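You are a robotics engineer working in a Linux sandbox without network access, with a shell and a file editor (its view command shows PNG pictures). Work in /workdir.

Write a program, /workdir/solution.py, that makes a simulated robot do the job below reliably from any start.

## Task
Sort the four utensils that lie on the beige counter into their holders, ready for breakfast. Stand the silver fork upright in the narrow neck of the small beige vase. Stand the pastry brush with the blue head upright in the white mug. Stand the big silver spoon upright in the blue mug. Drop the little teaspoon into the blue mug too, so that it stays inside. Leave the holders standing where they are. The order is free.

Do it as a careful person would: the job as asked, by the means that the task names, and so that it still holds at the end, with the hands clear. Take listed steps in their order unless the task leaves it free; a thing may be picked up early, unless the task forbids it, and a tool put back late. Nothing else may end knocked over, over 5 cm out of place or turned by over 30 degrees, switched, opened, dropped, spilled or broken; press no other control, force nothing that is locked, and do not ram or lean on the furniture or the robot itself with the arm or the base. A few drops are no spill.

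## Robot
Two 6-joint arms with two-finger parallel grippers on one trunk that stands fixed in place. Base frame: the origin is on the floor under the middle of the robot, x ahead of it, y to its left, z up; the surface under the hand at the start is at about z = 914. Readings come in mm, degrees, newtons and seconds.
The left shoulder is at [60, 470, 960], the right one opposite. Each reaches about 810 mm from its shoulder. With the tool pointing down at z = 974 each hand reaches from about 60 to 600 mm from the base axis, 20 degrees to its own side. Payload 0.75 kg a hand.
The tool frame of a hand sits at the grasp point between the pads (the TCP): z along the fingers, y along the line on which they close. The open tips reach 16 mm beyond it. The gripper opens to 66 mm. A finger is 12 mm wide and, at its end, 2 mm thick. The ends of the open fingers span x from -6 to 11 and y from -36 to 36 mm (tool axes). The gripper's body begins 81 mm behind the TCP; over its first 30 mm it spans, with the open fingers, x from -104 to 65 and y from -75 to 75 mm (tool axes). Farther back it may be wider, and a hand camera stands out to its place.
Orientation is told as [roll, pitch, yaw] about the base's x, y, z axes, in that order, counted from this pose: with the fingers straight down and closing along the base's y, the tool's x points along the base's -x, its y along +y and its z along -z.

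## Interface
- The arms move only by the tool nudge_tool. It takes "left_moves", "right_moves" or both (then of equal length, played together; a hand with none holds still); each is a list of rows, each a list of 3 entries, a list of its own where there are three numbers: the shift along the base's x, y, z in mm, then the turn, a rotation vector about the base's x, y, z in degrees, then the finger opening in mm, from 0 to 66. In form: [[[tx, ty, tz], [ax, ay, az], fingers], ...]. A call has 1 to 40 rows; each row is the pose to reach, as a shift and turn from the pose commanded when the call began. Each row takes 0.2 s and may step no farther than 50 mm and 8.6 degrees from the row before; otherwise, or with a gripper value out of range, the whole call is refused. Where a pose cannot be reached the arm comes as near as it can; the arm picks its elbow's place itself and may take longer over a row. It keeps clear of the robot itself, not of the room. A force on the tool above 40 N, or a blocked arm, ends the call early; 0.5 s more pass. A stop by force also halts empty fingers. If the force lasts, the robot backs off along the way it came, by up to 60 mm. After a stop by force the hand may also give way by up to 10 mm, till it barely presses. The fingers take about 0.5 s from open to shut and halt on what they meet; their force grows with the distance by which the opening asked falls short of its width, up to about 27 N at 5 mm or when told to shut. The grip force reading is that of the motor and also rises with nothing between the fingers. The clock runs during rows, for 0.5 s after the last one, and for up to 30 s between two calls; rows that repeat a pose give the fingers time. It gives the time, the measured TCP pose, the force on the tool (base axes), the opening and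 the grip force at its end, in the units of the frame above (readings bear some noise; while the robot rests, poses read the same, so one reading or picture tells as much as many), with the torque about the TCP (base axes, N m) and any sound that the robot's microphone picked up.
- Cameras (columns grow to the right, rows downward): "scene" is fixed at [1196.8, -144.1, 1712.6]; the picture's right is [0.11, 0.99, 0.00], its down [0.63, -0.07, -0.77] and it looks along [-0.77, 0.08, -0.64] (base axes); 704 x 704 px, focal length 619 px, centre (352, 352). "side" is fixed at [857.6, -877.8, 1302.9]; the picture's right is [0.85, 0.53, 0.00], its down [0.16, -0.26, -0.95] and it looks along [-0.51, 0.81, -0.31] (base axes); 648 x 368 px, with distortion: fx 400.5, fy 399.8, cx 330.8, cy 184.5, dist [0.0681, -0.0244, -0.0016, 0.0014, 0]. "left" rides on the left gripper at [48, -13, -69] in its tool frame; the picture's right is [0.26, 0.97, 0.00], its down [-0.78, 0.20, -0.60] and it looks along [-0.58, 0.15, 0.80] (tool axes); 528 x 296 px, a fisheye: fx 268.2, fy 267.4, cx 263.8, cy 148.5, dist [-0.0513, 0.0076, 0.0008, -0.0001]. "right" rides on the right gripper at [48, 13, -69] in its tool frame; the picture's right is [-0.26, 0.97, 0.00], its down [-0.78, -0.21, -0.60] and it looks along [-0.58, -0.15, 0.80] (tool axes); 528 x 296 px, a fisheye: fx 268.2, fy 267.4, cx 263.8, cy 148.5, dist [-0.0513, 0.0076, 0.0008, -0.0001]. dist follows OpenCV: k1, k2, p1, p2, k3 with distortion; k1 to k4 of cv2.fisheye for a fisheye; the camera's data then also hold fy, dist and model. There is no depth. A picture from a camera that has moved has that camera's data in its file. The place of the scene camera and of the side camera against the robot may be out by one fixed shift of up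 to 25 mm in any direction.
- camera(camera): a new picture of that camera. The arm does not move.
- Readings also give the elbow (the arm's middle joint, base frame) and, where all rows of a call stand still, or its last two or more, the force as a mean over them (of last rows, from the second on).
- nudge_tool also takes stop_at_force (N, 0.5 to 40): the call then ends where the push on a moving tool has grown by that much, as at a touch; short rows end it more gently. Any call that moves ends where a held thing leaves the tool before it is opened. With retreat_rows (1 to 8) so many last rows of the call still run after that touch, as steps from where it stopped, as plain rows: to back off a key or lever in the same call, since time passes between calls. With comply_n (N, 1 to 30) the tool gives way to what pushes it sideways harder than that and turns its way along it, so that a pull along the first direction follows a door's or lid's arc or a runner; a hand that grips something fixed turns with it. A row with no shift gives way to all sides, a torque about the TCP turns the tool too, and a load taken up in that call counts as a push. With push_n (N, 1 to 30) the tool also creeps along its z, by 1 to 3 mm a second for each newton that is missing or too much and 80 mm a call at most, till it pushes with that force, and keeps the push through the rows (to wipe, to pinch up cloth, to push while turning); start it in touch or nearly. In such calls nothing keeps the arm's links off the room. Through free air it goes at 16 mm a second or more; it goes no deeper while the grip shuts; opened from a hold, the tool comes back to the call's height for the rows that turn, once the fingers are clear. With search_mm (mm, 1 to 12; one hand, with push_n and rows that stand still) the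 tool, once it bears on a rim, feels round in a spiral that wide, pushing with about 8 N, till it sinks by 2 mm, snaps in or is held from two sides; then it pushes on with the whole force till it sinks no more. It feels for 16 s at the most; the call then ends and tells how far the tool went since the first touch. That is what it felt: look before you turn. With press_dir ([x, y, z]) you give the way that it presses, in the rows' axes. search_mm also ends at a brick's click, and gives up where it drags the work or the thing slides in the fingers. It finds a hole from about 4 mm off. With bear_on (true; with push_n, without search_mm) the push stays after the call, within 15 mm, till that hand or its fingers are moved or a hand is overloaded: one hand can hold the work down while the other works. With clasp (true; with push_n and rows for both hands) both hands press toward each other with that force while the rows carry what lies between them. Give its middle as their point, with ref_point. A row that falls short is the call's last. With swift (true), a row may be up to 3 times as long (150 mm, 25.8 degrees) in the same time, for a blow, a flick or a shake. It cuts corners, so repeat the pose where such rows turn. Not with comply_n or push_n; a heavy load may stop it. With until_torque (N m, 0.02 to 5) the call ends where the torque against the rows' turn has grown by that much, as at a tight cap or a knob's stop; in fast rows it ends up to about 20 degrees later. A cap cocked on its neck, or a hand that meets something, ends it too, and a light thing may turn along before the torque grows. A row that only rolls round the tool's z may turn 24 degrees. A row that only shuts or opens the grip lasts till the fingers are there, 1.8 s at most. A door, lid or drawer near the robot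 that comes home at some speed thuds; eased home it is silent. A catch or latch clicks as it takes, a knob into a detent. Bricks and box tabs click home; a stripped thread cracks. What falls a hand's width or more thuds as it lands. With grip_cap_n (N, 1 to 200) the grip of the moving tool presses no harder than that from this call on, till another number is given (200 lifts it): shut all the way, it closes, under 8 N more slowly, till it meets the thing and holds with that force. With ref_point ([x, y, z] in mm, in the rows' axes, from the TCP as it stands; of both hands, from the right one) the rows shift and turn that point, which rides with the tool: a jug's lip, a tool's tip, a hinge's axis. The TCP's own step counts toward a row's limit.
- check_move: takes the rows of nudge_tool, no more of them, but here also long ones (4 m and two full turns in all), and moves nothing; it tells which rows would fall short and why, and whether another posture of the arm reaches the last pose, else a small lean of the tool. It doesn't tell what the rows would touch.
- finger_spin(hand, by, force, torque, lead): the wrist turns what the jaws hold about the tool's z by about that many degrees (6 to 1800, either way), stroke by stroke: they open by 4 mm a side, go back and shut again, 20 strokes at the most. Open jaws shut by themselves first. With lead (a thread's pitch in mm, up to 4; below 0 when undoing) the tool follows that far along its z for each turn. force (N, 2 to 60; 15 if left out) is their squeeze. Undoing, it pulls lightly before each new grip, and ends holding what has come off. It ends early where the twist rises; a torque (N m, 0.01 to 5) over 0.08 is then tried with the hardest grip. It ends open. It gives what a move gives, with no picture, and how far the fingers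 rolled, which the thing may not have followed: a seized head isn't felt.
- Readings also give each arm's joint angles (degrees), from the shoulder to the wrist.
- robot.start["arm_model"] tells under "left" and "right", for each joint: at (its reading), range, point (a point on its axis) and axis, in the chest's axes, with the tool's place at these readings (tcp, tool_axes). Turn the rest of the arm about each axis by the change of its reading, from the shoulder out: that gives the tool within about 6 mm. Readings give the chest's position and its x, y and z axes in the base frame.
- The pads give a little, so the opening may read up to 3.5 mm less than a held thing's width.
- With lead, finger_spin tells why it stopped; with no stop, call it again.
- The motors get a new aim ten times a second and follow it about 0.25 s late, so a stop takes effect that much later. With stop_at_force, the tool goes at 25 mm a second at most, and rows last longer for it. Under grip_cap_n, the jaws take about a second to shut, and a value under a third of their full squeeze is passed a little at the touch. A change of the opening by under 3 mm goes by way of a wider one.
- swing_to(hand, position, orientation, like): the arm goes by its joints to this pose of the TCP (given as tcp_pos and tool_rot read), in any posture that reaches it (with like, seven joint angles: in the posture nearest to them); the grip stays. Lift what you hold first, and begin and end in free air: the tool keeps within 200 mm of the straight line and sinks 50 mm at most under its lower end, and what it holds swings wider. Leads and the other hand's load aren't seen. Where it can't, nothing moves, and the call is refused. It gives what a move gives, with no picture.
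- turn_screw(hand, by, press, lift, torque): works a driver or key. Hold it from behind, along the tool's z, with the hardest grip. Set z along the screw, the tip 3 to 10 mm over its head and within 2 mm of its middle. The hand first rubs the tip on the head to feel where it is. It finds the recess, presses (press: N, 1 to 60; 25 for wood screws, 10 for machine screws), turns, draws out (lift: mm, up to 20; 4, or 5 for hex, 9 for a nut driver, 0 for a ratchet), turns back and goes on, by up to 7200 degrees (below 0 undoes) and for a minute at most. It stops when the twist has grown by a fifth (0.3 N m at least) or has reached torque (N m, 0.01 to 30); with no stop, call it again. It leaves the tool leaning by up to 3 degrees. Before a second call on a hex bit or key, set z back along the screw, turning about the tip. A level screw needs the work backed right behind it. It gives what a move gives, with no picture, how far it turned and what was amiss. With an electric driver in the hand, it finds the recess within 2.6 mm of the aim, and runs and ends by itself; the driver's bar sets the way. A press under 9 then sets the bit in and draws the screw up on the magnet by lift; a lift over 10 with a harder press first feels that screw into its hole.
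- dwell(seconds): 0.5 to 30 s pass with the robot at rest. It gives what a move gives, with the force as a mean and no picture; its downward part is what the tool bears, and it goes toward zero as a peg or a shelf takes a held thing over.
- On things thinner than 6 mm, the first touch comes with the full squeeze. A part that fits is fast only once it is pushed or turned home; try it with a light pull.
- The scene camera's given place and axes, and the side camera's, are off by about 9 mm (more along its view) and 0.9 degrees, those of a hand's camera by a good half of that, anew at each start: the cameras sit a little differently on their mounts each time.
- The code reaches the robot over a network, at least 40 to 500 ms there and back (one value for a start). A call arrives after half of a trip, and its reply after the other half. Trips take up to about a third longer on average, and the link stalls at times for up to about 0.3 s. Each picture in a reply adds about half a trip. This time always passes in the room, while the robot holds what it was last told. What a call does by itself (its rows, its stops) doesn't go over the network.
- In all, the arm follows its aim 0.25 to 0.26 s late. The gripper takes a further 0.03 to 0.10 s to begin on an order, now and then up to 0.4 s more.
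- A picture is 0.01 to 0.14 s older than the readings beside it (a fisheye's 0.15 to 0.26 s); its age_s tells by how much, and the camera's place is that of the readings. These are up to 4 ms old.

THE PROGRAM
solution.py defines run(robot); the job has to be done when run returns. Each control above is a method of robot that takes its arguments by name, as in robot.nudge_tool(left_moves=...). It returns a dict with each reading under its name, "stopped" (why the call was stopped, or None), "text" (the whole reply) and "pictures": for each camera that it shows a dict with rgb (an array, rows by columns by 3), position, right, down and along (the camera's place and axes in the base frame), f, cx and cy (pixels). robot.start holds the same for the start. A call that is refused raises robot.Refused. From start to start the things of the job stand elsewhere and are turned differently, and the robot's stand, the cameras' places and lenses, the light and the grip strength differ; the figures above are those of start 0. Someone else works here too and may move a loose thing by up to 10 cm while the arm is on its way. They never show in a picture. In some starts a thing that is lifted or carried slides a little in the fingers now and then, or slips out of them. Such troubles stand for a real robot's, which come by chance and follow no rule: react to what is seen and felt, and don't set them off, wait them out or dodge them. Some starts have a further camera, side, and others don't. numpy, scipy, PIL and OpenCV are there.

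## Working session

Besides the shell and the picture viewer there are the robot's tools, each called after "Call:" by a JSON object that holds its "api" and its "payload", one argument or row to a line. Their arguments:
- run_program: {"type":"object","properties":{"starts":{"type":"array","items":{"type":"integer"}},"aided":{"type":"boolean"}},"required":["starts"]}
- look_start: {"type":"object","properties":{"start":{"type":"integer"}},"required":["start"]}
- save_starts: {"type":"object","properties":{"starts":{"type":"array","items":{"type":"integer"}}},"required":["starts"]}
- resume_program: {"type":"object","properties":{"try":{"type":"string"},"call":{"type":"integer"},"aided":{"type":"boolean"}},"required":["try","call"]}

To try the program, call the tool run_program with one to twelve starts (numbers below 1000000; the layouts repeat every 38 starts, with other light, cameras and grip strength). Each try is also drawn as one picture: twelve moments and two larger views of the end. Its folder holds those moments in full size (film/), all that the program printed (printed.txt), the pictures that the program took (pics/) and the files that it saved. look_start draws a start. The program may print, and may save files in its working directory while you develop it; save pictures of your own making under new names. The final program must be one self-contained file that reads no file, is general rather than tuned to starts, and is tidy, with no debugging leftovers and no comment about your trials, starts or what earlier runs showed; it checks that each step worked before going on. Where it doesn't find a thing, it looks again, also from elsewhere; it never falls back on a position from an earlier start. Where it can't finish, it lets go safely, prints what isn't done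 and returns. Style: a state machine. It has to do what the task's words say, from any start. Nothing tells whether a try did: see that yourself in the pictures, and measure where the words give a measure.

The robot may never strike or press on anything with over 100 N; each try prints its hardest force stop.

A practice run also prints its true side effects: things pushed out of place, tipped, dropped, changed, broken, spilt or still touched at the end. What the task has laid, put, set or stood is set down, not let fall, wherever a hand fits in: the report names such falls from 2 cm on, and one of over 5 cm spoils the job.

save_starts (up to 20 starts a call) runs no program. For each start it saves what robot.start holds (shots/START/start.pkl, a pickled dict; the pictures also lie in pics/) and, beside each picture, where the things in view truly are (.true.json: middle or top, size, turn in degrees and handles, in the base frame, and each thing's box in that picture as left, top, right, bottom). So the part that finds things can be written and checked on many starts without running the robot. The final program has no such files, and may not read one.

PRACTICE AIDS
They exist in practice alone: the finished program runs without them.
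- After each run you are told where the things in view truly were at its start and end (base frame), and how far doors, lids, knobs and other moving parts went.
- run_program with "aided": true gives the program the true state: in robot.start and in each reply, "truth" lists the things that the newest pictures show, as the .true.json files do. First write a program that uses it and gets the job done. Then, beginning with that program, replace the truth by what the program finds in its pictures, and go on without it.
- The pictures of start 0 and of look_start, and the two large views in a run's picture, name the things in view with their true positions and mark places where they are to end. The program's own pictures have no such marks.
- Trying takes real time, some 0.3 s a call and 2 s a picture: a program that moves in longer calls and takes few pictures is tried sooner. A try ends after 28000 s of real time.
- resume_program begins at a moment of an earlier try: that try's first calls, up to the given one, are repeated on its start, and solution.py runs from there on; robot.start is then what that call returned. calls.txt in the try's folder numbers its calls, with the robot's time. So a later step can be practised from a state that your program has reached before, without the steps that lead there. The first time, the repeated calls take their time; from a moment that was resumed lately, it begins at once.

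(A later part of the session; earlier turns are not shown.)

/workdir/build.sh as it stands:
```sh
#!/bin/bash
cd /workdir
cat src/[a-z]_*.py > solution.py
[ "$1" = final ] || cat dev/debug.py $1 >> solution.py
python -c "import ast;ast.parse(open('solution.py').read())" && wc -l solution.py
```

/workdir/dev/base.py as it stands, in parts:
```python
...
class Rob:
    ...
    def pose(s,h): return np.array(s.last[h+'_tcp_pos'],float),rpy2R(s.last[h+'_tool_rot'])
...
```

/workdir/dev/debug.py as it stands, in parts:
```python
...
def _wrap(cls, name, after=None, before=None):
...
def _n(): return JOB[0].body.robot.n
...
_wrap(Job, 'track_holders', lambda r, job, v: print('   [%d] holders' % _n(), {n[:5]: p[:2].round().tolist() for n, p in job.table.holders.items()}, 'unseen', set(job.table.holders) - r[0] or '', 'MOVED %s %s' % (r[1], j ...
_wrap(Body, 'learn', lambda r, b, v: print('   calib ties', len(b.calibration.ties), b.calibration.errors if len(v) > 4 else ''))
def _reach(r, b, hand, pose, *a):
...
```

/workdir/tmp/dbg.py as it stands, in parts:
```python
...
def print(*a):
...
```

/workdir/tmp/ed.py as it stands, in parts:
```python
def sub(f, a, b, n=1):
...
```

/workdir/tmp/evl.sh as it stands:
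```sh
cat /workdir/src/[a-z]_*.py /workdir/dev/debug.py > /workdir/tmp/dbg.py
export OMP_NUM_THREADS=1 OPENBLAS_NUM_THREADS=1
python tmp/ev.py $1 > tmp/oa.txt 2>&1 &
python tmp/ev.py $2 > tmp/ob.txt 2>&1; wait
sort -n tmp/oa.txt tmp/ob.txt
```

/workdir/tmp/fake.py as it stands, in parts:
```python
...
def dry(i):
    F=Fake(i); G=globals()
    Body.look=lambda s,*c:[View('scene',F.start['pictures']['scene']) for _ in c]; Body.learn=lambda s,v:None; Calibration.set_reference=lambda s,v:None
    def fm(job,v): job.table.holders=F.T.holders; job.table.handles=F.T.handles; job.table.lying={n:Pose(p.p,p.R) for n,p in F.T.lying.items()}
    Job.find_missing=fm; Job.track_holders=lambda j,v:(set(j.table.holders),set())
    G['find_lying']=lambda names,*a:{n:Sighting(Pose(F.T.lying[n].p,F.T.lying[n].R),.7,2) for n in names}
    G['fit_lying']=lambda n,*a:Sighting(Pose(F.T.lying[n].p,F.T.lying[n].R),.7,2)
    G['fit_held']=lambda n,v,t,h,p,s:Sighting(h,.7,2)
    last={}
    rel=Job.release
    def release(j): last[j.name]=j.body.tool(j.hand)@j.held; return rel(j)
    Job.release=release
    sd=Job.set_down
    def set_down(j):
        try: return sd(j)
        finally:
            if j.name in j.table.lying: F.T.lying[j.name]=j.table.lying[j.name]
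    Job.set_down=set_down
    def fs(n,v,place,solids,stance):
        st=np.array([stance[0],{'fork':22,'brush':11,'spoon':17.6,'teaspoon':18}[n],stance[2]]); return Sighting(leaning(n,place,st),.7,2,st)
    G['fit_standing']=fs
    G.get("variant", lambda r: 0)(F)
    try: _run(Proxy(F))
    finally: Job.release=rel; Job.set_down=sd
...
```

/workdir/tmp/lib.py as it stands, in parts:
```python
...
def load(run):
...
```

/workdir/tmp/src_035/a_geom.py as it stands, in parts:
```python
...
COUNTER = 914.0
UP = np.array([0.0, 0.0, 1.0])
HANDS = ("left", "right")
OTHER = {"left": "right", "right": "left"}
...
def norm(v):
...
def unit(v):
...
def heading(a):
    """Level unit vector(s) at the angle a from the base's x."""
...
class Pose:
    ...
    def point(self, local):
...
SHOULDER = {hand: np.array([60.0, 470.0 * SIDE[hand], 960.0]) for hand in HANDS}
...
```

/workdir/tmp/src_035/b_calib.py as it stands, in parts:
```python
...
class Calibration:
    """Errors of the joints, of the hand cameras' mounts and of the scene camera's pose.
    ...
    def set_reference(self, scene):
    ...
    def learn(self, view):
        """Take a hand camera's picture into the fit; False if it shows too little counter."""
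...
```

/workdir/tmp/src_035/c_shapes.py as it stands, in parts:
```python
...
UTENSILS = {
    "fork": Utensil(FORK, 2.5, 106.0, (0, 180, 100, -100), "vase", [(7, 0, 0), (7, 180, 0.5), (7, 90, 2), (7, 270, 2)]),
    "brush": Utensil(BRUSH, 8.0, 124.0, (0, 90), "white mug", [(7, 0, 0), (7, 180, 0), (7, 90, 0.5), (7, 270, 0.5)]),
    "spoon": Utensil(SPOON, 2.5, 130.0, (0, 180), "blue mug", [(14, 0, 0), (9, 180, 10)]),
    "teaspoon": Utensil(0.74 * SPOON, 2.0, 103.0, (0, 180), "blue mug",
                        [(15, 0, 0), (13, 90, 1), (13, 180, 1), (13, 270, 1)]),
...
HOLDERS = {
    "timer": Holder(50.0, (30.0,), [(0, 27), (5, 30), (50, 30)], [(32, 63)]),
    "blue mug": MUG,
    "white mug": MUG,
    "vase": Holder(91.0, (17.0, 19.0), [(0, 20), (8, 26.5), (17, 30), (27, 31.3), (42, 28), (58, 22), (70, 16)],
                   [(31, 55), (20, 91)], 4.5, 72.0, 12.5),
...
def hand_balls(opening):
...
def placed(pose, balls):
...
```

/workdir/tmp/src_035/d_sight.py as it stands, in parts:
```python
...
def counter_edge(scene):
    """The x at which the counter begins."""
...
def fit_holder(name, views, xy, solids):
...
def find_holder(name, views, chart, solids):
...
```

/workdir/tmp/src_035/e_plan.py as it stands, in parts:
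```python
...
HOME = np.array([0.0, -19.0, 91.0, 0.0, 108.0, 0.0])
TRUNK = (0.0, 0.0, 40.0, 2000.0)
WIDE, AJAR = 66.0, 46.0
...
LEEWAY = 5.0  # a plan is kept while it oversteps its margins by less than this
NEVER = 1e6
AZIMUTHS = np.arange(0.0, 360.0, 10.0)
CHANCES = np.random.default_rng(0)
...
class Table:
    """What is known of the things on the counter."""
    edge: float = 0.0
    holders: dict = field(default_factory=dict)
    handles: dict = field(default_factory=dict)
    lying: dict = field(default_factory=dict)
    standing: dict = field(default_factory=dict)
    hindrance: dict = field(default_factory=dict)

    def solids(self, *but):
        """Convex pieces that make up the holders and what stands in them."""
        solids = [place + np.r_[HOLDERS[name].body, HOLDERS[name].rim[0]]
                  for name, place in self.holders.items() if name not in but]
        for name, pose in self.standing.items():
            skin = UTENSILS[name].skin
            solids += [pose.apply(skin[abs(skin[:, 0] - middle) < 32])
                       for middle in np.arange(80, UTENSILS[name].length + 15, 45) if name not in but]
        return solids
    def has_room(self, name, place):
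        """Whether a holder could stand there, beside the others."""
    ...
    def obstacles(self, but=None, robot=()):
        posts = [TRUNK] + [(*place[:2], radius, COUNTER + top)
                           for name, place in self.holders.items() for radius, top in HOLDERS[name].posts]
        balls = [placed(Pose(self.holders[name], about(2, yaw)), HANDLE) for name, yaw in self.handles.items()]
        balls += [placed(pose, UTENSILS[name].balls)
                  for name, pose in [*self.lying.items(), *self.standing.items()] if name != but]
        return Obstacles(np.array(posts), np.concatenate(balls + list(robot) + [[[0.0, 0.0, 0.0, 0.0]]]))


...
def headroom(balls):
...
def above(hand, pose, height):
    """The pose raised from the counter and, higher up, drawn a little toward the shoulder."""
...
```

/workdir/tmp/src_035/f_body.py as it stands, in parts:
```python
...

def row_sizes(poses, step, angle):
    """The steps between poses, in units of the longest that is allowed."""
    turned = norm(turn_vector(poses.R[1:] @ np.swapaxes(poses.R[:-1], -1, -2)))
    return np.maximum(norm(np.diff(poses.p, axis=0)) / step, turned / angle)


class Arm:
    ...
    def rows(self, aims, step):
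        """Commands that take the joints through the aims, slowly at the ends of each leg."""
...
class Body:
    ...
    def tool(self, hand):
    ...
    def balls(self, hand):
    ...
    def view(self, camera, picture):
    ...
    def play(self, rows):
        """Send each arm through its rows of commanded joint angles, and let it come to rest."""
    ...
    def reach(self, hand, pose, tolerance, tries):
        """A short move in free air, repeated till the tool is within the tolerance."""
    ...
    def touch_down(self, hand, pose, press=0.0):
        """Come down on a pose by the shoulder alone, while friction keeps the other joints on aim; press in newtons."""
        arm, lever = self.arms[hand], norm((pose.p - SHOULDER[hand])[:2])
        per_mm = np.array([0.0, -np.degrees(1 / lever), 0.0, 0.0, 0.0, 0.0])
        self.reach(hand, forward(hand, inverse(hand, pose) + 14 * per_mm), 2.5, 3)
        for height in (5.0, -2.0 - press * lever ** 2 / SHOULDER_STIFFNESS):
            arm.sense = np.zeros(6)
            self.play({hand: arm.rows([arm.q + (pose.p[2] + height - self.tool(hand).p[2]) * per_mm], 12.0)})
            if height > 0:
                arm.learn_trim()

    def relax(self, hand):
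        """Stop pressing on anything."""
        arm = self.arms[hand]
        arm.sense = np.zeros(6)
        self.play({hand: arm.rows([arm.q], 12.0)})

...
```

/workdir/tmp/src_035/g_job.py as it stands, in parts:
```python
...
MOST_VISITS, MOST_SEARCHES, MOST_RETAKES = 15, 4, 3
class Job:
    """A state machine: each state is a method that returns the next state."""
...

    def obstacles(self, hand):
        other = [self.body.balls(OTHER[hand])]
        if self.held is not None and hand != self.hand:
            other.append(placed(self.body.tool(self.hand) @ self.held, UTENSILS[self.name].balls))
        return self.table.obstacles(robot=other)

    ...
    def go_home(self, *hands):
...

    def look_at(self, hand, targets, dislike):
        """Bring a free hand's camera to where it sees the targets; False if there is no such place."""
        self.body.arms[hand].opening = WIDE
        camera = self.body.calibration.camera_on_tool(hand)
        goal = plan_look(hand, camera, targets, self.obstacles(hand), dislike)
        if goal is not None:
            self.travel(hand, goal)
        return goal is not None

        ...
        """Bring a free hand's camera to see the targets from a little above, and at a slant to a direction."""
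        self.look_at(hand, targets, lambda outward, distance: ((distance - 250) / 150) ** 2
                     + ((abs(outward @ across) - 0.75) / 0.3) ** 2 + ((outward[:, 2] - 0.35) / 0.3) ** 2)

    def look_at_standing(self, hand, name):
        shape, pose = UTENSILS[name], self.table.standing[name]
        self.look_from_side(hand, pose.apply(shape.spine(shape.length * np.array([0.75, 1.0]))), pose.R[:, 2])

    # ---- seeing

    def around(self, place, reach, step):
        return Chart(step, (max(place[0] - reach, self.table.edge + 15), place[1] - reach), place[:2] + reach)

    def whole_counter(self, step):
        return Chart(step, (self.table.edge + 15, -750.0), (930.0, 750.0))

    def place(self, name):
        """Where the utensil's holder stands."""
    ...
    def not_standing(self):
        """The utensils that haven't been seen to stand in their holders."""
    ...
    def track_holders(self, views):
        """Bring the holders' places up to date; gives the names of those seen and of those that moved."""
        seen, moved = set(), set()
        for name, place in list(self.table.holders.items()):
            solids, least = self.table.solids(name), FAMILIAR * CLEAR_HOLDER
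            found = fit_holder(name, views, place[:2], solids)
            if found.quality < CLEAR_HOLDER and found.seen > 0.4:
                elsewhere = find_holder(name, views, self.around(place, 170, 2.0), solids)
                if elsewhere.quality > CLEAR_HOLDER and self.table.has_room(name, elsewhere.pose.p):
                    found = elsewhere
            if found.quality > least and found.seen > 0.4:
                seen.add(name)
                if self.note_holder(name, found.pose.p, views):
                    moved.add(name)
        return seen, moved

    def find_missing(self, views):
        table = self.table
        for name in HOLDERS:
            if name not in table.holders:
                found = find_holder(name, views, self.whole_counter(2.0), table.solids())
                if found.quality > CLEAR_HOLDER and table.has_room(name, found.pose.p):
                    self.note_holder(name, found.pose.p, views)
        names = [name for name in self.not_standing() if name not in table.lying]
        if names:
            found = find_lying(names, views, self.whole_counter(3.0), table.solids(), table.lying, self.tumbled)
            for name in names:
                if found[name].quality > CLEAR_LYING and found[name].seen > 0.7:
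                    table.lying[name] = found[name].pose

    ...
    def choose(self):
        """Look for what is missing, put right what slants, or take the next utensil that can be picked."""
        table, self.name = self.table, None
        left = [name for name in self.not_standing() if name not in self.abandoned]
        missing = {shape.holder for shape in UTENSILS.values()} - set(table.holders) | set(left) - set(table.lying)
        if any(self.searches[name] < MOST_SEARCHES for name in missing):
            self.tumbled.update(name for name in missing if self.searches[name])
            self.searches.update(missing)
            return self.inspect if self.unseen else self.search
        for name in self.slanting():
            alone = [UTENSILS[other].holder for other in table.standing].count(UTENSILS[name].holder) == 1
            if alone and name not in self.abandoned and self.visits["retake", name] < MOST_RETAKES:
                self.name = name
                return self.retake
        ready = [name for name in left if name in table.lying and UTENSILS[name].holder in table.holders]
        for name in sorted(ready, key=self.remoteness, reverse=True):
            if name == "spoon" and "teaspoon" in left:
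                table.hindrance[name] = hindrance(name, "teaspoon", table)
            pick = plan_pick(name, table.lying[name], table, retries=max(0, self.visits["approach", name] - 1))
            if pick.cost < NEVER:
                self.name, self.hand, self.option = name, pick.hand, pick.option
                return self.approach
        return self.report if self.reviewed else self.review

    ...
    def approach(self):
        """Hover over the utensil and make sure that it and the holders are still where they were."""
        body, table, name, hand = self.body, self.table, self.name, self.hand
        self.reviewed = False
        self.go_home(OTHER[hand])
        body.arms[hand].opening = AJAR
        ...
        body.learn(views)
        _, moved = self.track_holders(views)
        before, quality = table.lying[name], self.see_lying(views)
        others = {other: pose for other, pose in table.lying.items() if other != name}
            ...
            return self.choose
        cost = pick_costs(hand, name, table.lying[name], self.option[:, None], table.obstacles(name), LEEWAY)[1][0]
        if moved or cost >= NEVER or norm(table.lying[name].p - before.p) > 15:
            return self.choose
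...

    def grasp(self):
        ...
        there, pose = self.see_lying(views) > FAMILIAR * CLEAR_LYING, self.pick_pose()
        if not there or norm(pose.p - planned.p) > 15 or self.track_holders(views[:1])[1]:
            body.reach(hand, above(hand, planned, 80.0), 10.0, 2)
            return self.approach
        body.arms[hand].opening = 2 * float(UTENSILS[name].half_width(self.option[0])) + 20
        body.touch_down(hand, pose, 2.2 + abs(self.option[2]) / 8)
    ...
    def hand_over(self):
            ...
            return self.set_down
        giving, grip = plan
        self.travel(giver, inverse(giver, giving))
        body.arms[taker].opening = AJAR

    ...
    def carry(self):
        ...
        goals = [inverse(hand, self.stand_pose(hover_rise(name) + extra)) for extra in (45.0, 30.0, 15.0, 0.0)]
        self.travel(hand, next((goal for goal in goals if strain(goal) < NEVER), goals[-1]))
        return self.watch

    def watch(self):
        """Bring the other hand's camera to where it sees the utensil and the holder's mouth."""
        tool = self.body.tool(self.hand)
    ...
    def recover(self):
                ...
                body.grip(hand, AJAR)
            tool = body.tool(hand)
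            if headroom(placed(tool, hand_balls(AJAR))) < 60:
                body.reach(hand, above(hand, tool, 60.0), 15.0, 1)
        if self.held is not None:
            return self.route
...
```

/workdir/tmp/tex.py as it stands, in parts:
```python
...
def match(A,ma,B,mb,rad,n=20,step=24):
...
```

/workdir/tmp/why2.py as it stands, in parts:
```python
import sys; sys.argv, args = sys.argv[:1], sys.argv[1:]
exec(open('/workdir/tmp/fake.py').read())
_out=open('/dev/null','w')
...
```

```bash
cd /workdir && python tmp/p2.py 3 035_start366:117,124,125,128,129,143,146,147,256; sed -n 1,256p src/d_sight.py
```

```text
# --------------------------------------------------------------------- sight

LIGHT_AND_TINT = np.float32([[0.33, -1.0], [0.34, 0.0], [0.33, 1.0]])
CHANCE = 0.15
STEPS = np.array(list(itertools.product(np.linspace(-1, 1, 5), repeat=3)))


def edge_field(rgb, sigma, mask=None):
    """Doubled direction of the picture's edges; about 1 long on a clear edge of any contrast."""
    layers = blur(np.log(rgb.astype(np.float32) + 25) @ LIGHT_AND_TINT, sigma)
    slope = cv2.Scharr(layers, -1, 1, 0) + 1j * cv2.Scharr(layers, -1, 0, 1)
    doubled, power = (slope ** 2).sum(2), (abs(slope) ** 2).sum(2)
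    grain = np.median(power if mask is None else power[mask])
    doubled = doubled / (blur(power, 2.5 * sigma) + 6 * grain + 1e-6)
    return np.dstack([doubled.real, doubled.imag]).astype(np.float32)


def own_fingers(view):
    light = view.rgb.max(2)
    dark = (light < 0.45 * np.percentile(light, 90)) & (view.rgb[..., 2] < 1.35 * view.rgb[..., 0] + 8.0)
    dark = grow(~grow(~dark, 4), 4)
    _, parts = cv2.connectedComponents(dark.astype(np.uint8))
    return grow(np.isin(parts, parts[-1]) & dark, 4)


def cover(view, solids):
    """How far each pixel sees before the robot or one of the convex solids is in the way."""
    if "cover" not in view.cache:
        depth = np.full(view.rgb.shape[:2], 1e4, np.float32)
        far = norm(view.robot[:, :3] - view.pose.p)
        for k in np.argsort(-far):
            if (view.robot[k, :3] - view.pose.p) @ view.pose.R[:, 2] > 0.3 * far[k]:
                radius = (view.robot[k, 3] + 3) / far[k] * view.focal[0] + 2
                cv2.circle(depth, view.project(view.robot[k, :3]).astype(int).tolist(), int(radius),
                           float(far[k] - view.robot[k, 3] / 2), -1)
        if view.name in HANDS:
            depth[own_fingers(view)] = 0
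        depth[:3] = depth[-3:] = depth[:, :3] = depth[:, -3:] = 0
        view.cache["cover"] = depth
    depth = view.cache["cover"].copy()
    for solid in solids:
        if ((solid - view.pose.p) @ view.pose.R[:, 2]).min() > 0:
            patch = np.zeros(depth.shape, np.uint8)
            cv2.fillConvexPoly(patch, cv2.convexHull(view.project(solid).round().astype(np.int32)), 1)
            patch = grow(patch, 2)
            depth[patch] = np.minimum(depth[patch], norm(solid - view.pose.p).min() - 20)
    return depth


def is_blue(rgb):
    return rgb[..., 2] > 1.15 * rgb[..., 0] + 4.0


def is_red(rgb):
    return (rgb[..., 0] > 1.7 * rgb[..., 1]) & (rgb[..., 2] > 0.6 * rgb[..., 1])


@dataclass
class Sighting:
    pose: Pose
    quality: float
    seen: float
    values: np.ndarray = None


class Evidence:
    """What some views tell about a thing that is near the given pose.

    If the thing may be in a holder, `mouth` gives the middle and the radius of that holder's opening.
    """

    def __init__(self, views, outline, pose, solids, mouth=None):
        self.parts, self.mouth = [], mouth
        for view in views:
            ends, depth = outline(view, pose), cover(view, solids)
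            middles = pose.apply(ends.mean(0))
            far = norm(middles - view.pose.p)
            if (sample(depth, view.project(middles), cv2.INTER_NEAREST) > far).mean() > 0.1:
                self.parts.append((view, ends, depth, far))

    def through_mouth(self, view, points):
        """Whether the points are above the rim, or seen through the opening."""
        middle, radius = self.mouth
        depth, sight = middle[2] - points[..., 2:], view.pose.p - points
        crossing = points + sight * depth / np.maximum(sight[..., 2:], 1.0)
        return (depth[..., 0] < 0) | ((norm(crossing - middle) < radius) & (depth[..., 0] < 2 * radius))

    def measure(self, poses, slack):
        """For each pose: how well edges run along its outline, and how much of that is in sight."""
        agreement = seen = np.zeros(len(poses.p))
        for view, ends, depth, far in self.parts:
            pixel = far.mean() / view.focal[0]
            sigma = max(0.7, round(slack / pixel * 2) / 2)
            if sigma not in view.cache:
                view.cache[sigma] = edge_field(view.rgb, sigma)
            first, last = view.project(poses.apply(ends[0])), view.project(poses.apply(ends[1]))
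            u, v = np.moveaxis(unit(last - first), -1, 0)
            edges = sample(view.cache[sigma], (first + last) / 2)
            along = np.tanh(edges[..., 0] * (v * v - u * u) - edges[..., 1] * 2 * u * v)
            shown = (sample(depth, (first + last) / 2, cv2.INTER_NEAREST) > far) * 1.5 / (0.3 + pixel)
            if self.mouth:
                shown *= self.through_mouth(view, poses.apply(ends.mean(0)))
            agreement, seen = agreement + (along * shown).mean(1), seen + shown.mean(1)
        return agreement, seen

    def scores(self, poses, slack):
        agreement, seen = self.measure(poses, slack)
        return agreement - CHANCE * seen

    def climb(self, pose_of, start, spans):
        """Refines parameters, three at a time, as far as the views give a reason to; and tells what is then seen."""
        values, blocks = start, []
        for first in range(0, len(spans), 3):
            blocks.append(np.unique(STEPS @ np.eye(3, len(spans), first), axis=0) * spans)
        for scale, slack in ((1.0, 2.5), (0.5, 1.5), (0.25, 1.0), (0.1, 1.0)):
            for steps in blocks:
                trials = values + scale * steps
                scores = self.scores(pose_of(trials), slack) - 0.01 * norm((trials - start) / spans) ** 2
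                values = trials[scores.argmax()]
        agreement, seen = self.measure(pose_of(values[None]), 1.0)
        return Sighting(pose_of(values), agreement[0] / (seen[0] + 0.1), seen[0], values)

    def search(self, pose_of, trials, spans, expected, doubt=np.inf):
        """Refines what is expected and the most promising of many trials; those must be clearly better to win."""
        def surprise(values):
            return 0.02 * norm((values - expected) / doubt) ** 2

        found, scores = [self.climb(pose_of, expected, spans)], self.scores(pose_of(trials), 2.5) - surprise(trials)
        for _ in range(5):
            start = trials[scores.argmax()]
            found.append(self.climb(pose_of, start, spans))
            scores[abs((trials - start) / spans).max(1) < 1.6] = -np.inf
        weights = np.array([(one.quality - CHANCE) * one.seen - surprise(one.values) for one in found])
        return found[weights.argmax() if weights.max() > 1.25 * weights[0] + 0.08 else 0]

    def share(self, test, points):
        """The part of these points' sightings whose colour passes the test; a middling one if they are hidden."""
        passed, seen = 0.1, 0.3
        for view, _, depth, _ in self.parts:
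            pixels = view.project(points(view))
            shown = sample(depth, pixels, cv2.INTER_NEAREST) > norm(points(view) - view.pose.p)
            passed, seen = passed + (shown & test(sample(view.rgb, pixels))).sum(), seen + shown.sum()
        return passed / seen


def from_above(views, chart, height, solids, feature):
    """A feature of all views, laid together on a level plane; steep and near views count most."""
    points = chart.points(COUNTER + height)
    total, weights = np.zeros((2,) + chart.shape + (1,), np.float32)
    for view in views:
        pixels, far = view.project(points), norm(points - view.pose.p)
        shown = sample(cover(view, solids), pixels, cv2.INTER_NEAREST) > far
        if shown.sum() > 200:
            steep = (view.pose.p[2] - points[..., 2]) / far
            weight = (shown * steep ** 2 / (0.5 + far / view.focal[0]))[..., None].astype(np.float32)
            total, weights = total + weight * feature(view, pixels, shown), weights + weight
    return total / (weights + 0.03)


def level_edges(view, pixels, shown):
    return np.tanh(edge_field(sample(view.rgb, pixels), 0.8, shown))


def level_stains(view, pixels, shown):
    """How much darker or greyer than the counter around it each place is, away from the counter's edges."""
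    rgb = sample(blur(view.rgb, 0.8), pixels)
    usual = np.median(rgb[shown], axis=0).astype(np.uint8)
    around = cv2.medianBlur(np.where(shown[..., None], rgb, usual), 31)
    light, tint = np.moveaxis(np.log((rgb + 25.0) / (around + 25.0)) @ LIGHT_AND_TINT, -1, 0)
    stains = np.clip(np.maximum(-2.5 * light, 0) + np.maximum(3 * tint, -tint) - 0.15, 0, 1)
    return (stains * ~grow((around < 0.55 * usual).any(2), 4))[..., None].astype(np.float32)


def rim_kernel(shape, step):
    size = int(max(shape.lips) / step) + 4
    x, y = np.mgrid[-size:size + 1, -size:size + 1] * step + 1e-6
    band = sum(np.exp(-((np.hypot(x, y) - radius) / 2.0) ** 2) for radius in shape.lips) / (x * x + y * y)
    return np.dstack([band * (y * y - x * x), band * 2 * x * y]).astype(np.float32)


def stain_kernel(shape, step, yaw):
    size = int(shape.length / 2 / step) + 7
    x, y = np.mgrid[-size:size + 1, -size:size + 1] * step
    s, aside = x * cosd(yaw) + y * sind(yaw) + shape.length / 2, abs(y * cosd(yaw) - x * sind(yaw))
    outside = np.maximum(aside - shape.half_width(s), abs(s - shape.length / 2) - shape.length / 2)
    weight = 1 / (5 + shape.half_width(s))
    inner, margin = np.clip(1 - outside / 3, 0, 1) * weight, ((outside > 6) & (outside < 18)) * weight
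    return (inner / inner.sum() - margin / margin.sum())[..., None].astype(np.float32)


def likely_places(image, chart, kernels, count):
    """The (x, y, yaw) at which the kernels, given by their yaw, answer best."""
    yaws, places = np.array(list(kernels)), []
    scores = np.array([sum(cv2.filter2D(image[..., k], -1, kernel[..., k], borderType=cv2.BORDER_CONSTANT)
                           for k in range(kernel.shape[2])) for kernel in kernels.values()])
    for _ in range(count):
        k, i, j = np.unravel_index(scores.argmax(), scores.shape)
        places.append(np.array([*chart.xy[i, j], yaws[k]]))
        offset = chart.points(0.0) - [*chart.xy[i, j], 0.0]
        in_line = (norm(offset) <= 100) & (norm(np.cross(offset, heading(yaws[k]))) <= 15) & (len(yaws) > 1)
        scores[abs(wrap(yaws - yaws[k])) < 45] *= (norm(offset) > 25) & ~in_line
    return places


def counter_edge(scene):
    """The x at which the counter begins."""
    chart = Chart(3.0, (90.0, -500.0), (700.0, 500.0))
    rgb = sample(scene.rgb, scene.project(chart.points())).astype(np.float32)
    usual = np.median(rgb[-60:][rgb[-60:].max(2) > 0], axis=0)
    pale = (rgb > 0.62 * usual).all(2).mean(1)
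    return chart.xy[3 + np.argmax(pale[6:] - pale[:-6]), 0, 0]


def upright_at(xy):
    return Pose(on_counter(xy), np.broadcast_to(np.eye(3), xy.shape[:-1] + (3, 3)))


def fit_holder(name, views, xy, solids):
    shape = HOLDERS[name]
    evidence = Evidence(views, lambda view, pose: shape.outline(view, pose.p), upright_at(xy), solids)
    found = evidence.climb(upright_at, xy, [6.0, 6.0])
    place = found.pose.p

    def wall(view):
        facing = heading(bearing(view.pose.p - place) + np.linspace(-50, 50, 5))
        return place + np.concatenate([shape.radius * facing + height * UP for height in (25, 45, 65)])

    if name == "timer":
        found.quality *= min(1.0, 2 * evidence.share(is_red, lambda view: place + ring(20, 58, 8)))
    else:
        blue = min(1.0, 3 * evidence.share(is_blue, wall))
        found.quality *= blue if name == "blue mug" else 1 - blue
    return found


def find_holder(name, views, chart, solids):
    shape = HOLDERS[name]
    edges = from_above(views, chart, shape.height, solids, level_edges)
    places = likely_places(edges, chart, {0: rim_kernel(shape, chart.step)}, 4)
    return max((fit_holder(name, views, place[:2], solids) for place in places), key=lambda found: found.quality)


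def find_handle(views, place, solids):
    """The direction in which a mug's handle points."""
    arcs = [HANDLE[:, :3] + [0, aside, 0] + out * unit(HANDLE[:, :3] - [40, 0, 52])
            for aside, out in ((-6, 0), (6, 0), (0, -5), (0, 5))]
    ends = np.concatenate([pieces(arc, 8.0) for arc in arcs], 1)
    yaws = np.arange(0.0, 360.0, 4.0)
    whole = np.concatenate([ends @ about(2, yaw).T for yaw in (0, 90, 180, 270)], 1)
    evidence = Evidence(views, lambda view, pose: whole, upright_at(place[:2]), solids)
    evidence.parts = [(view, ends, depth, np.full(ends.shape[1], far.max())) for view, _, depth, far in evidence.parts]
    return yaws[evidence.scores(Pose(np.tile(place, (len(yaws), 1)), about(2, yaws)), 1.5).argmax()]
```

View /workdir/tmp/m.png

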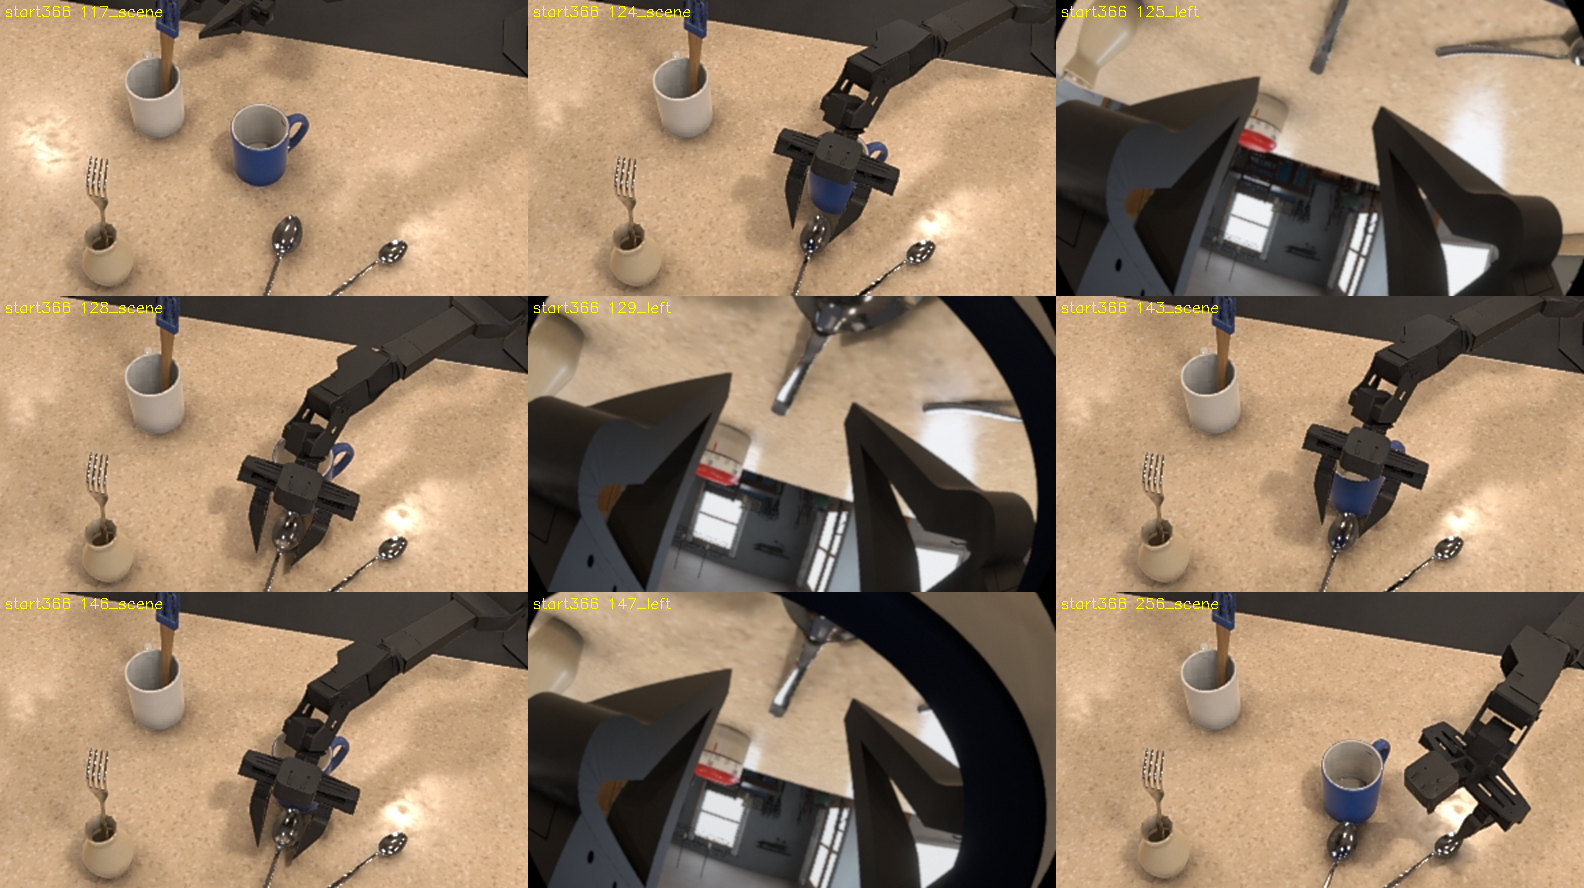

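```bash
cd /workdir && ls runs/*/debug.txt 2>/dev/null | wc -l; ls -d runs/*/pics | wc -l; cat > tmp/rp.py <<'E'
import sys,glob,json,pickle
exec(''.join(open(f).read() for f in sorted(glob.glob('/workdir/src/[a-z]_*.py'))))
np.set_printoptions(suppress=True,precision=2,linewidth=200)
def pic(run,i):
    f=glob.glob(f'/workdir/runs/{run}/pics/{i}*.png')[0]; d=json.load(open(f[:-3]+'json')); d['rgb']=cv2.imread(f)[...,::-1].copy(); return f.split('_')[-1][:-4],d
class R: pass
def setup(run):
    n=int(run.split('start')[1]); r=R(); r.start=pickle.load(open(f'/workdir/shots/{n%38}/start.pkl','rb'))
    mount=Calibration(r.start).mount
    for c in ('scene','left','right'): r.start['pictures'][c]=pic(run,'000_'+c)[1]
    job=Job(r); b=job.body; b.calibration.mount=mount
    ids=sorted(f.split('/')[-1][:-4] for f in glob.glob(f'/workdir/runs/{run}/pics/*.png') if not f.split('/')[-1].startswith('000'))
    views=[b.view(c,r.start['pictures'][c]) for c in ('scene',*HANDS)]
    job.table.edge=counter_edge(views[0]); b.calibration.set_reference(views.pop(0))
    for k in range(5): views+=look(job,run,ids[2*k:2*k+2])
    for h in HANDS: b.arms[h].q=HOME
    views+=look(job,run,ids[10:11]); b.learn(views); job.table.edge=counter_edge(views[-1]); job.find_missing(views)
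    return job,ids[11:]
def look(job,run,ids):
    ps=[pic(run,i) for i in ids]; b=job.body
    for c,p in ps:
        if c in HANDS: b.arms[c].q=b.view(c,p).joints
    return [b.view(c,p) for c,p in ps]
if __name__=='__main__':
    run='035_start366'; job,ids=setup(run); print(job.table.holders)
    for g in (['124','125'],['128','129'],['143','144']):
        v=look(job,run,g)
        for vs in (v,v[:1]):
          for n,p in job.table.holders.items():
            s=job.table.solids(n); f=fit_holder(n,vs,p[:2],s); e=find_holder(n,vs,job.around(p,170,2.),s)
            print(g,len(vs),n,'%.2f %.2f'%(f.quality,f.seen),f.pose.p[:2],'| %.2f %.2f'%(e.quality,e.seen),e.pose.p[:2])
E
python tmp/rp.py
```

```text
90
26
{'timer': array([842.55,   0.75, 914.  ]), 'blue mug': array([467.  ,  15.25, 914.  ]), 'white mug': array([ 419.45, -151.05,  914.  ]), 'vase': array([ 667.  , -138.45,  914.  ])}
['124', '125'] 2 timer 0.64 1.36 [841.8   0. ] | 0.64 1.36 [841.8   0. ]
['124', '125'] 2 blue mug 0.00 0.37 [465.2  17.8] | 0.00 0.46 [ 479.75 -124.25]
['124', '125'] 2 white mug 0.58 0.67 [ 417.95 -151.05] | 0.58 0.67 [ 417.9  -151.05]
['124', '125'] 2 vase 0.37 1.68 [ 666.7 -139.2] | 0.37 1.68 [ 666.7 -139.2]
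['124', '125'] 1 timer 0.69 0.78 [842.1   -0.45] | 0.69 0.78 [842.1   -0.45]
['124', '125'] 1 blue mug 0.00 0.37 [465.2  17.8] | 0.01 0.34 [549.    97.85]
['124', '125'] 1 white mug 0.58 0.67 [ 417.95 -151.05] | 0.58 0.67 [ 417.9  -151.05]
['124', '125'] 1 vase 0.43 0.74 [ 667.3 -138.9] | 0.43 0.74 [ 667.3 -138.9]
['128', '129'] 2 timer 0.63 1.35 [842.1   0. ] | 0.63 1.35 [842.1   0. ]
['128', '129'] 2 blue mug 0.01 0.45 [472.25  12.25] | 0.30 0.13 [492.85 107.9 ]
['128', '129'] 2 white mug 0.57 0.67 [ 417.95 -151.05] | 0.57 0.67 [ 417.9  -151.05]
['128', '129'] 2 vase 0.38 1.17 [ 667.   -138.45] | 0.38 1.17 [ 667.   -138.45]
['128', '129'] 1 timer 0.69 0.78 [842.1   -0.45] | 0.69 0.78 [842.1   -0.45]
['128', '129'] 1 blue mug 0.01 0.45 [472.25  12.25] | 0.30 0.13 [492.85 107.9 ]
['128', '129'] 1 white mug 0.57 0.67 [ 417.95 -151.05] | 0.57 0.67 [ 417.9  -151.05]
['128', '129'] 1 vase 0.43 0.74 [ 667.3 -138.9] | 0.43 0.74 [ 667.3 -138.9]
['143', '144'] 2 timer 0.64 1.34 [842.1   0. ] | 0.64 1.34 [842.1   0. ]
['143', '144'] 2 blue mug 0.00 0.38 [465.2  16.9] | 0.00 0.46 [ 479.75 -124.25]
['143', '144'] 2 white mug 0.57 0.67 [ 417.95 -151.05] | 0.57 0.67 [ 417.9  -151.05]
['143', '144'] 2 vase 0.38 1.69 [ 667.  -139.2] | 0.38 1.69 [ 667.  -139.2]
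['143', '144'] 1 timer 0.69 0.78 [842.1   -0.45] | 0.69 0.78 [842.1   -0.45]
['143', '144'] 1 blue mug 0.00 0.38 [465.2  16.9] | 0.01 0.25 [557.95  85.25]
['143', '144'] 1 white mug 0.57 0.67 [ 417.95 -151.05] | 0.57 0.67 [ 417.9  -151.05]
['143', '144'] 1 vase 0.43 0.74 [ 667.3 -139.2] | 0.43 0.74 [ 667.3 -139.2]
```

```bash
cd /workdir && python - <<'E'
import glob,re,collections
tot=collections.Counter(); un=collections.Counter(); anyun=collections.Counter()
fs=sorted(glob.glob('runs/*/debug.txt')); print(collections.Counter(f[5:8] for f in fs))
for f in fs:
    if int(f[5:8])<14: continue
    st=None
    for l in open(f):
        m=re.match(r'\[\d+\] t=\d+ real=\d+ cpu=\d+ (\w+) (\w+) (\w+)',l)
        if m: st=m.group(1); nm=m.group(2)
        if '] holders' in l:
            tot[st]+=1; u=l.split('unseen')[1].split('MOVED')[0]
            ns=re.findall(r"'([a-z ]+)'",u)
            for n in ns: un[st,n]+=1
            anyun[st]+=bool(ns)
            if 'MOVED' in l: print(f,st,nm,l.split('MOVED')[1][:20])
print(tot); print(anyun); print(sorted(un.items()))
E
ls runs/*/log.pkl | wc -l
```

```text
Counter({'007': 12, '008': 12, '009': 12, '011': 12, '012': 12, '023': 10, '021': 8, '022': 8, '020': 4})
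runs/020_start21/debug.txt AIM brush  {'white mug'} {'blu
runs/022_start281/debug.txt AIM brush  {'white mug'} {'blu
runs/022_start281/debug.txt VERIFY brush  {'white mug'} {'blu
runs/023_start299/debug.txt APPROACH brush  {'white mug'} {'blu
Counter({'LOWER': 314, 'AIM': 171, 'VERIFY': 148, 'RETAKE': 148, 'APPROACH': 104, 'GRASP': 92, 'REVIEW': 22, 'SEARCH': 6, 'INSPECT': 2})
Counter({'LOWER': 30, 'AIM': 17, 'GRASP': 9, 'VERIFY': 9, 'APPROACH': 8, 'RETAKE': 2, 'INSPECT': 0, 'SEARCH': 0, 'REVIEW': 0})
[(('AIM', 'blue mug'), 7), (('AIM', 'white mug'), 12), (('APPROACH', 'blue mug'), 1), (('APPROACH', 'white mug'), 8), (('GRASP', 'blue mug'), 2), (('GRASP', 'vase'), 1), (('GRASP', 'white mug'), 8), (('LOWER', 'blue mug'), 7), (('LOWER', 'white mug'), 23), (('RETAKE', 'blue mug'), 1), (('RETAKE', 'white mug'), 1), (('VERIFY', 'blue mug'), 2), (('VERIFY', 'white mug'), 7)]
66
```

```bash
cd /workdir && PYTHONPATH=tmp python - <<'E'
from ed import *
f='src/e_plan.py'
sub(f,'''    hindrance: dict = field(default_factory=dict)
''','''    hindrance: dict = field(default_factory=dict)
    lost: set = field(default_factory=set)
''')
sub(f,'''        posts = [TRUNK] + [(*place[:2], radius, COUNTER + top)
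''','''        posts = [TRUNK] + [(*place[:2], radius + MOST_SHIFT * (name in self.lost), COUNTER + top)
''')
sub(f,'''NEVER = 1e6
''','''MOST_SHIFT = 100.0  # how far someone may have moved a thing that is out of sight
NEVER = 1e6
''')
f='src/g_job.py'
sub(f,'''                seen.add(name)
''','''                seen.add(name)
                self.table.lost.discard(name)
''')
sub(f,'''    def find_missing(self, views):
''','''    def holders_in_place(self, views):
        """Whether the holders near the working arm are seen where they were; the other hand looks for hidden ones."""
        body, table, other, arm = self.body, self.table, OTHER[self.hand], self.body.balls(self.hand)
        table.lost = {name for name, place in table.holders.items() if self.searches[name] < MOST_SEARCHES
                      and (norm(arm[:, :2] - place[:2]) - arm[:, 3]).min() < MOST_SHIFT + 2 * HOLDERS[name].radius}
        _, moved = self.track_holders(views)
        for attempt in range(3):
            if table.lost and attempt:
                rims = np.array([table.holders[name] + HOLDERS[name].height * UP for name in sorted(table.lost)])
                self.look_at(other, rims, lambda outward, far: abs(far - 330) / 150 + 3 * abs(outward[:, 2] - 0.55))
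            if table.lost:
                moved |= self.track_holders(body.look("scene", other))[1]
        return not moved and not table.lost

    def find_missing(self, views):
''')
sub(f,'''        missing = {shape.holder for shape in UTENSILS.values()} - set(table.holders) | set(left) - set(table.lying)
''','''        missing = {shape.holder for shape in UTENSILS.values()} - set(table.holders)
        missing |= table.lost | set(left) - set(table.lying)
''')
sub(f,'''        _, moved = self.track_holders(views)
        before, quality''','''        in_place = self.holders_in_place(views)
        before, quality''')
sub(f,'''        if moved or cost >= NEVER or norm(''','''        if not in_place or cost >= NEVER or norm(''')
sub(f,'''or self.track_holders(views[:1])[1]:
            body.reach(hand, above(hand, planned, 80.0), 10.0, 2)
            return self.approach
''','''or not self.holders_in_place(views[:1]):
            body.reach(hand, above(hand, planned, 80.0), 10.0, 2)
            return self.choose
''')
sub(f,'''goals[-1]))
        return self.watch
''','''goals[-1]))
        if self.holders_in_place(self.body.look("scene")):
            return self.watch
        return self.set_down if self.table.lost else self.route
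''')
sub(f,'''            tool = body.tool(hand)
            if headroom(placed(tool, hand_balls(AJAR))) < 60:
                body.reach(hand, above(hand, tool, 60.0), 15.0, 1)
''','''            if headroom(placed(body.tool(hand), hand_balls(AJAR))) < 60:
                body.lift(hand, 60.0)
''')
f='src/f_body.py'
sub(f,'''        arm, lever = self.arms[hand], norm((pose.p - SHOULDER[hand])[:2])
        per_mm = np.array([0.0, -np.degrees(1 / lever), 0.0, 0.0, 0.0, 0.0])
''','''        arm, (lever, per_mm) = self.arms[hand], shoulder_lever(hand, pose)
''')
sub(f,'''def row_sizes(''','''def shoulder_lever(hand, pose):
    """How far out the tool is, and the change of joint angles by which the shoulder alone raises it a millimetre."""
    lever = norm((pose.p - SHOULDER[hand])[:2])
    return lever, np.array([0.0, -np.degrees(1 / lever), 0.0, 0.0, 0.0, 0.0])


def row_sizes(''')
sub(f,'''    def relax(self, hand):
''','''    def lift(self, hand, height):
        """Raise the tool by the shoulder alone, which works in any posture."""
        arm = self.arms[hand]
        self.play({hand: arm.rows([arm.q + height * shoulder_lever(hand, self.tool(hand))[1]], 12.0)})

    def relax(self, hand):
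''')
sub('tmp/fake.py',"Job.track_holders=lambda j,v:(set(j.table.holders),set())","Job.track_holders=lambda j,v:(j.table.lost.clear() or set(j.table.holders),set())")
E
grep -n "def approach" -A48 src/g_job.py
```

```text
274:    def approach(self):
275-        """Hover over the utensil and make sure that it and the holders are still where they were."""
276-        body, table, name, hand = self.body, self.table, self.name, self.hand
277-        self.reviewed = False
278-        self.go_home(OTHER[hand])
279-        body.arms[hand].opening = AJAR
280-        self.travel(hand, inverse(hand, above(hand, self.pick_pose(), 80.0)))
281-        views = body.look("scene", hand)
282-        body.learn(views)
283-        in_place = self.holders_in_place(views)
284-        before, quality = table.lying[name], self.see_lying(views)
285-        others = {other: pose for other, pose in table.lying.items() if other != name}
286-        nearby = self.around(place_of(name, before), 220, 3.0)
287-        found = find_lying([name], views, nearby, table.solids(), others, self.tumbled)[name]
288-        if found.quality > max(CLEAR_LYING, quality + 0.05):
289-            table.lying[name] = found.pose
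290-        elif quality < FAMILIAR * CLEAR_LYING:
291-            del table.lying[name]
292-            return self.choose
293-        cost = pick_costs(hand, name, table.lying[name], self.option[:, None], table.obstacles(name), LEEWAY)[1][0]
294-        if not in_place or cost >= NEVER or norm(table.lying[name].p - before.p) > 15:
295-            return self.choose
296-        return self.grasp
297-
298-    def grasp(self):
299-        """Look once more from just above, go down astride the utensil, shut and lift."""
300-        body, table, name, hand = self.body, self.table, self.name, self.hand
301-        body.reach(hand, above(hand, self.pick_pose(), 28.0), 4.0, 2)
302-        views, planned = body.look("scene", hand), self.pick_pose()
303-        there, pose = self.see_lying(views) > FAMILIAR * CLEAR_LYING, self.pick_pose()
304-        if not there or norm(pose.p - planned.p) > 15 or not self.holders_in_place(views[:1]):
305-            body.reach(hand, above(hand, planned, 80.0), 10.0, 2)
306-            return self.choose
307-        body.arms[hand].opening = 2 * float(UTENSILS[name].half_width(self.option[0])) + 20
308-        body.touch_down(hand, pose, 2.2 + abs(self.option[2]) / 8)
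309-        body.grip(hand, 0.0)
310-        self.tumbled.add(name)
311-        if not body.holds(hand):
312-            body.grip(hand, AJAR)
313-            body.reach(hand, above(hand, pose, 80.0), 10.0, 2)
314-            return self.approach
315-        self.take(hand, table.lying.pop(name))
316-        table.standing.pop(name, None)
317-        self.unseen.discard(name)
318-        self.searches[name] = 0
319-        body.reach(hand, above(hand, pose, 30.0), 10.0, 1)
320-        body.reach(hand, above(hand, pose, 80.0), 10.0, 2)
321-        return self.route
322-
```

```bash
cd /workdir && PYTHONPATH=tmp python - <<'E'
from ed import *
f='src/g_job.py'
sub(f,'''    def obstacles(self, hand):
        other = [self.body.balls(OTHER[hand])]
''','''    def obstacles(self, hand, rises=(0.0,)):
        """What is in this hand's way, with room for the other arm to rise or sink by these heights."""
        other = [self.body.balls(OTHER[hand]) + [0.0, 0.0, rise, 0.0] for rise in rises]
''')
sub(f,'def look_at(self, hand, targets, dislike):','def look_at(self, hand, targets, dislike, rises=(0.0,)):')
sub(f,'targets, self.obstacles(hand), dislike)','targets, self.obstacles(hand, rises), dislike)')
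sub(f,'''                rims = np.array([table.holders[name] + HOLDERS[name].height * UP for name in sorted(table.lost)])
                self.look_at(other, rims, lambda outward, far: abs(far - 330) / 150 + 3 * abs(outward[:, 2] - 0.55))
''','''                self.look_at_holders(other, sorted(table.lost))
''')
sub(f,'''    # ---- seeing
''','''    def look_at_holders(self, hand, names):
        rims = np.array([self.table.holders[name] + HOLDERS[name].height * UP for name in names])
        self.look_at(hand, rims, lambda outward, distance: abs(distance - 330) / 150 + 3 * abs(outward[:, 2] - 0.55),
                     (-80.0, 0.0, 80.0))

    # ---- seeing
''')
sub(f,'''        giving, grip = plan
''','''        giving, grip = plan
        self.go_home(taker)
''')
sub('dev/debug.py',"_wrap(Body, 'learn',","_wrap(Job, 'holders_in_place', lambda r, job, v: r or print('   [%d] NOT IN PLACE, lost' % _n(), job.table.lost))\n_wrap(Job, 'look_at_holders', lambda r, job, h, n: print('   [%d] LOOKED FOR' % _n(), n))\n_wrap(Body, 'learn',")
E
cat dev/v_slant.py; cat > dev/v_belief.py <<'E'


def variant(robot):
    """Puts the believed place of a holder wrong before some moves, as if it had just been moved."""
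    rng = np.random.default_rng(int(robot.start['pictures']['scene']['rgb'].sum()) % 1000)
    done = set()
    def corrupt(job, where):
        t = job.table
        if where == 'choose':
            left = [n for n in job.not_standing() if n in t.lying]
            if not left or job.unseen: return
            key = max(left, key=job.remoteness); ref = t.lying[key].point([100, 0, 0])
        else:
            key = job.name; ref = job.place(key) + 60 * unit(SHOULDER[job.hand] - job.place(key))
        if (where, key) in done: return
        done.add((where, key))
        if rng.uniform() > 0.45: return
        n = min(('blue mug', 'white mug', 'vase'), key=lambda h: norm(t.holders[h] - ref) + rng.uniform(0, 90))
        for _ in range(50):
            p = t.holders[n] + rng.uniform(50, 100) * heading(rng.uniform(0, 360))
            if t.has_room(n, p) and t.edge + 60 < p[0] < 700:
                print('   CORRUPT', where, key, n, t.holders[n], '->', p)
                for u in t.standing:
                    if UTENSILS[u].holder == n: return print('   (skipped, filled)')
                t.holders[n] = p
                return
    _wrap(Job, 'choose', before=lambda j: corrupt(j, 'choose'))
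    _wrap(Job, 'route', before=lambda j: corrupt(j, 'route'))
E
bash tmp/evl.sh "0 24" "1 26" | cut -c1-260; ./build.sh
```

```text
def variant(robot):
    keep = {n: UTENSILS[n].stances for n in ('brush', 'spoon')}
    UTENSILS['brush'].stances = [(28, r, c) for _, r, c in keep['brush']]
    UTENSILS['spoon'].stances = [(26, 0, 0)]; MOST_LEAN['spoon'] = 22.0
    def restore(r, job):
        if job.name in keep: UTENSILS[job.name].stances = keep[job.name]
    _wrap(Job, 'release', after=restore)
0  116 13s fo:R az230/0 c0.2 d3 t18 | br:R az250/0 c0.0 d0 t33 | H sp:R az90/0 c0.0 d0 t23 | te:L az270/270 c3.1 fing33 own-6 d14 t17 |
Interrupted in hand_over: the arm fell short
1  118 12s H fo:L az290/0 c0.2 d4 t22 | br:R az120/180 c0.0 d0 t47 | sp:L az110/0 c0.0 d0 t26 | te:L az270/270 c3.2 fing27 own-6 d13 t16 |
24  129 13s fo:R az180/0 c0.2 d3 t18 | br:R az160/0 c0.0 d0 t-6 | H sp:R az20/0 c0.0 d0 t23 | H rec H te:R az190/180 c2.9 fing36 own-4 d16 t30 |
26  137 13s SET sp:R az250/0 c0.2 d0 t6 | te:L az120/0 c3.9 fing43 own-8 d9 t-8 | fo:R az250/0 c0.7 d2 t-12 | H br:L az140/180 c0.5 d0 t-7 |
2158 solution.py
```

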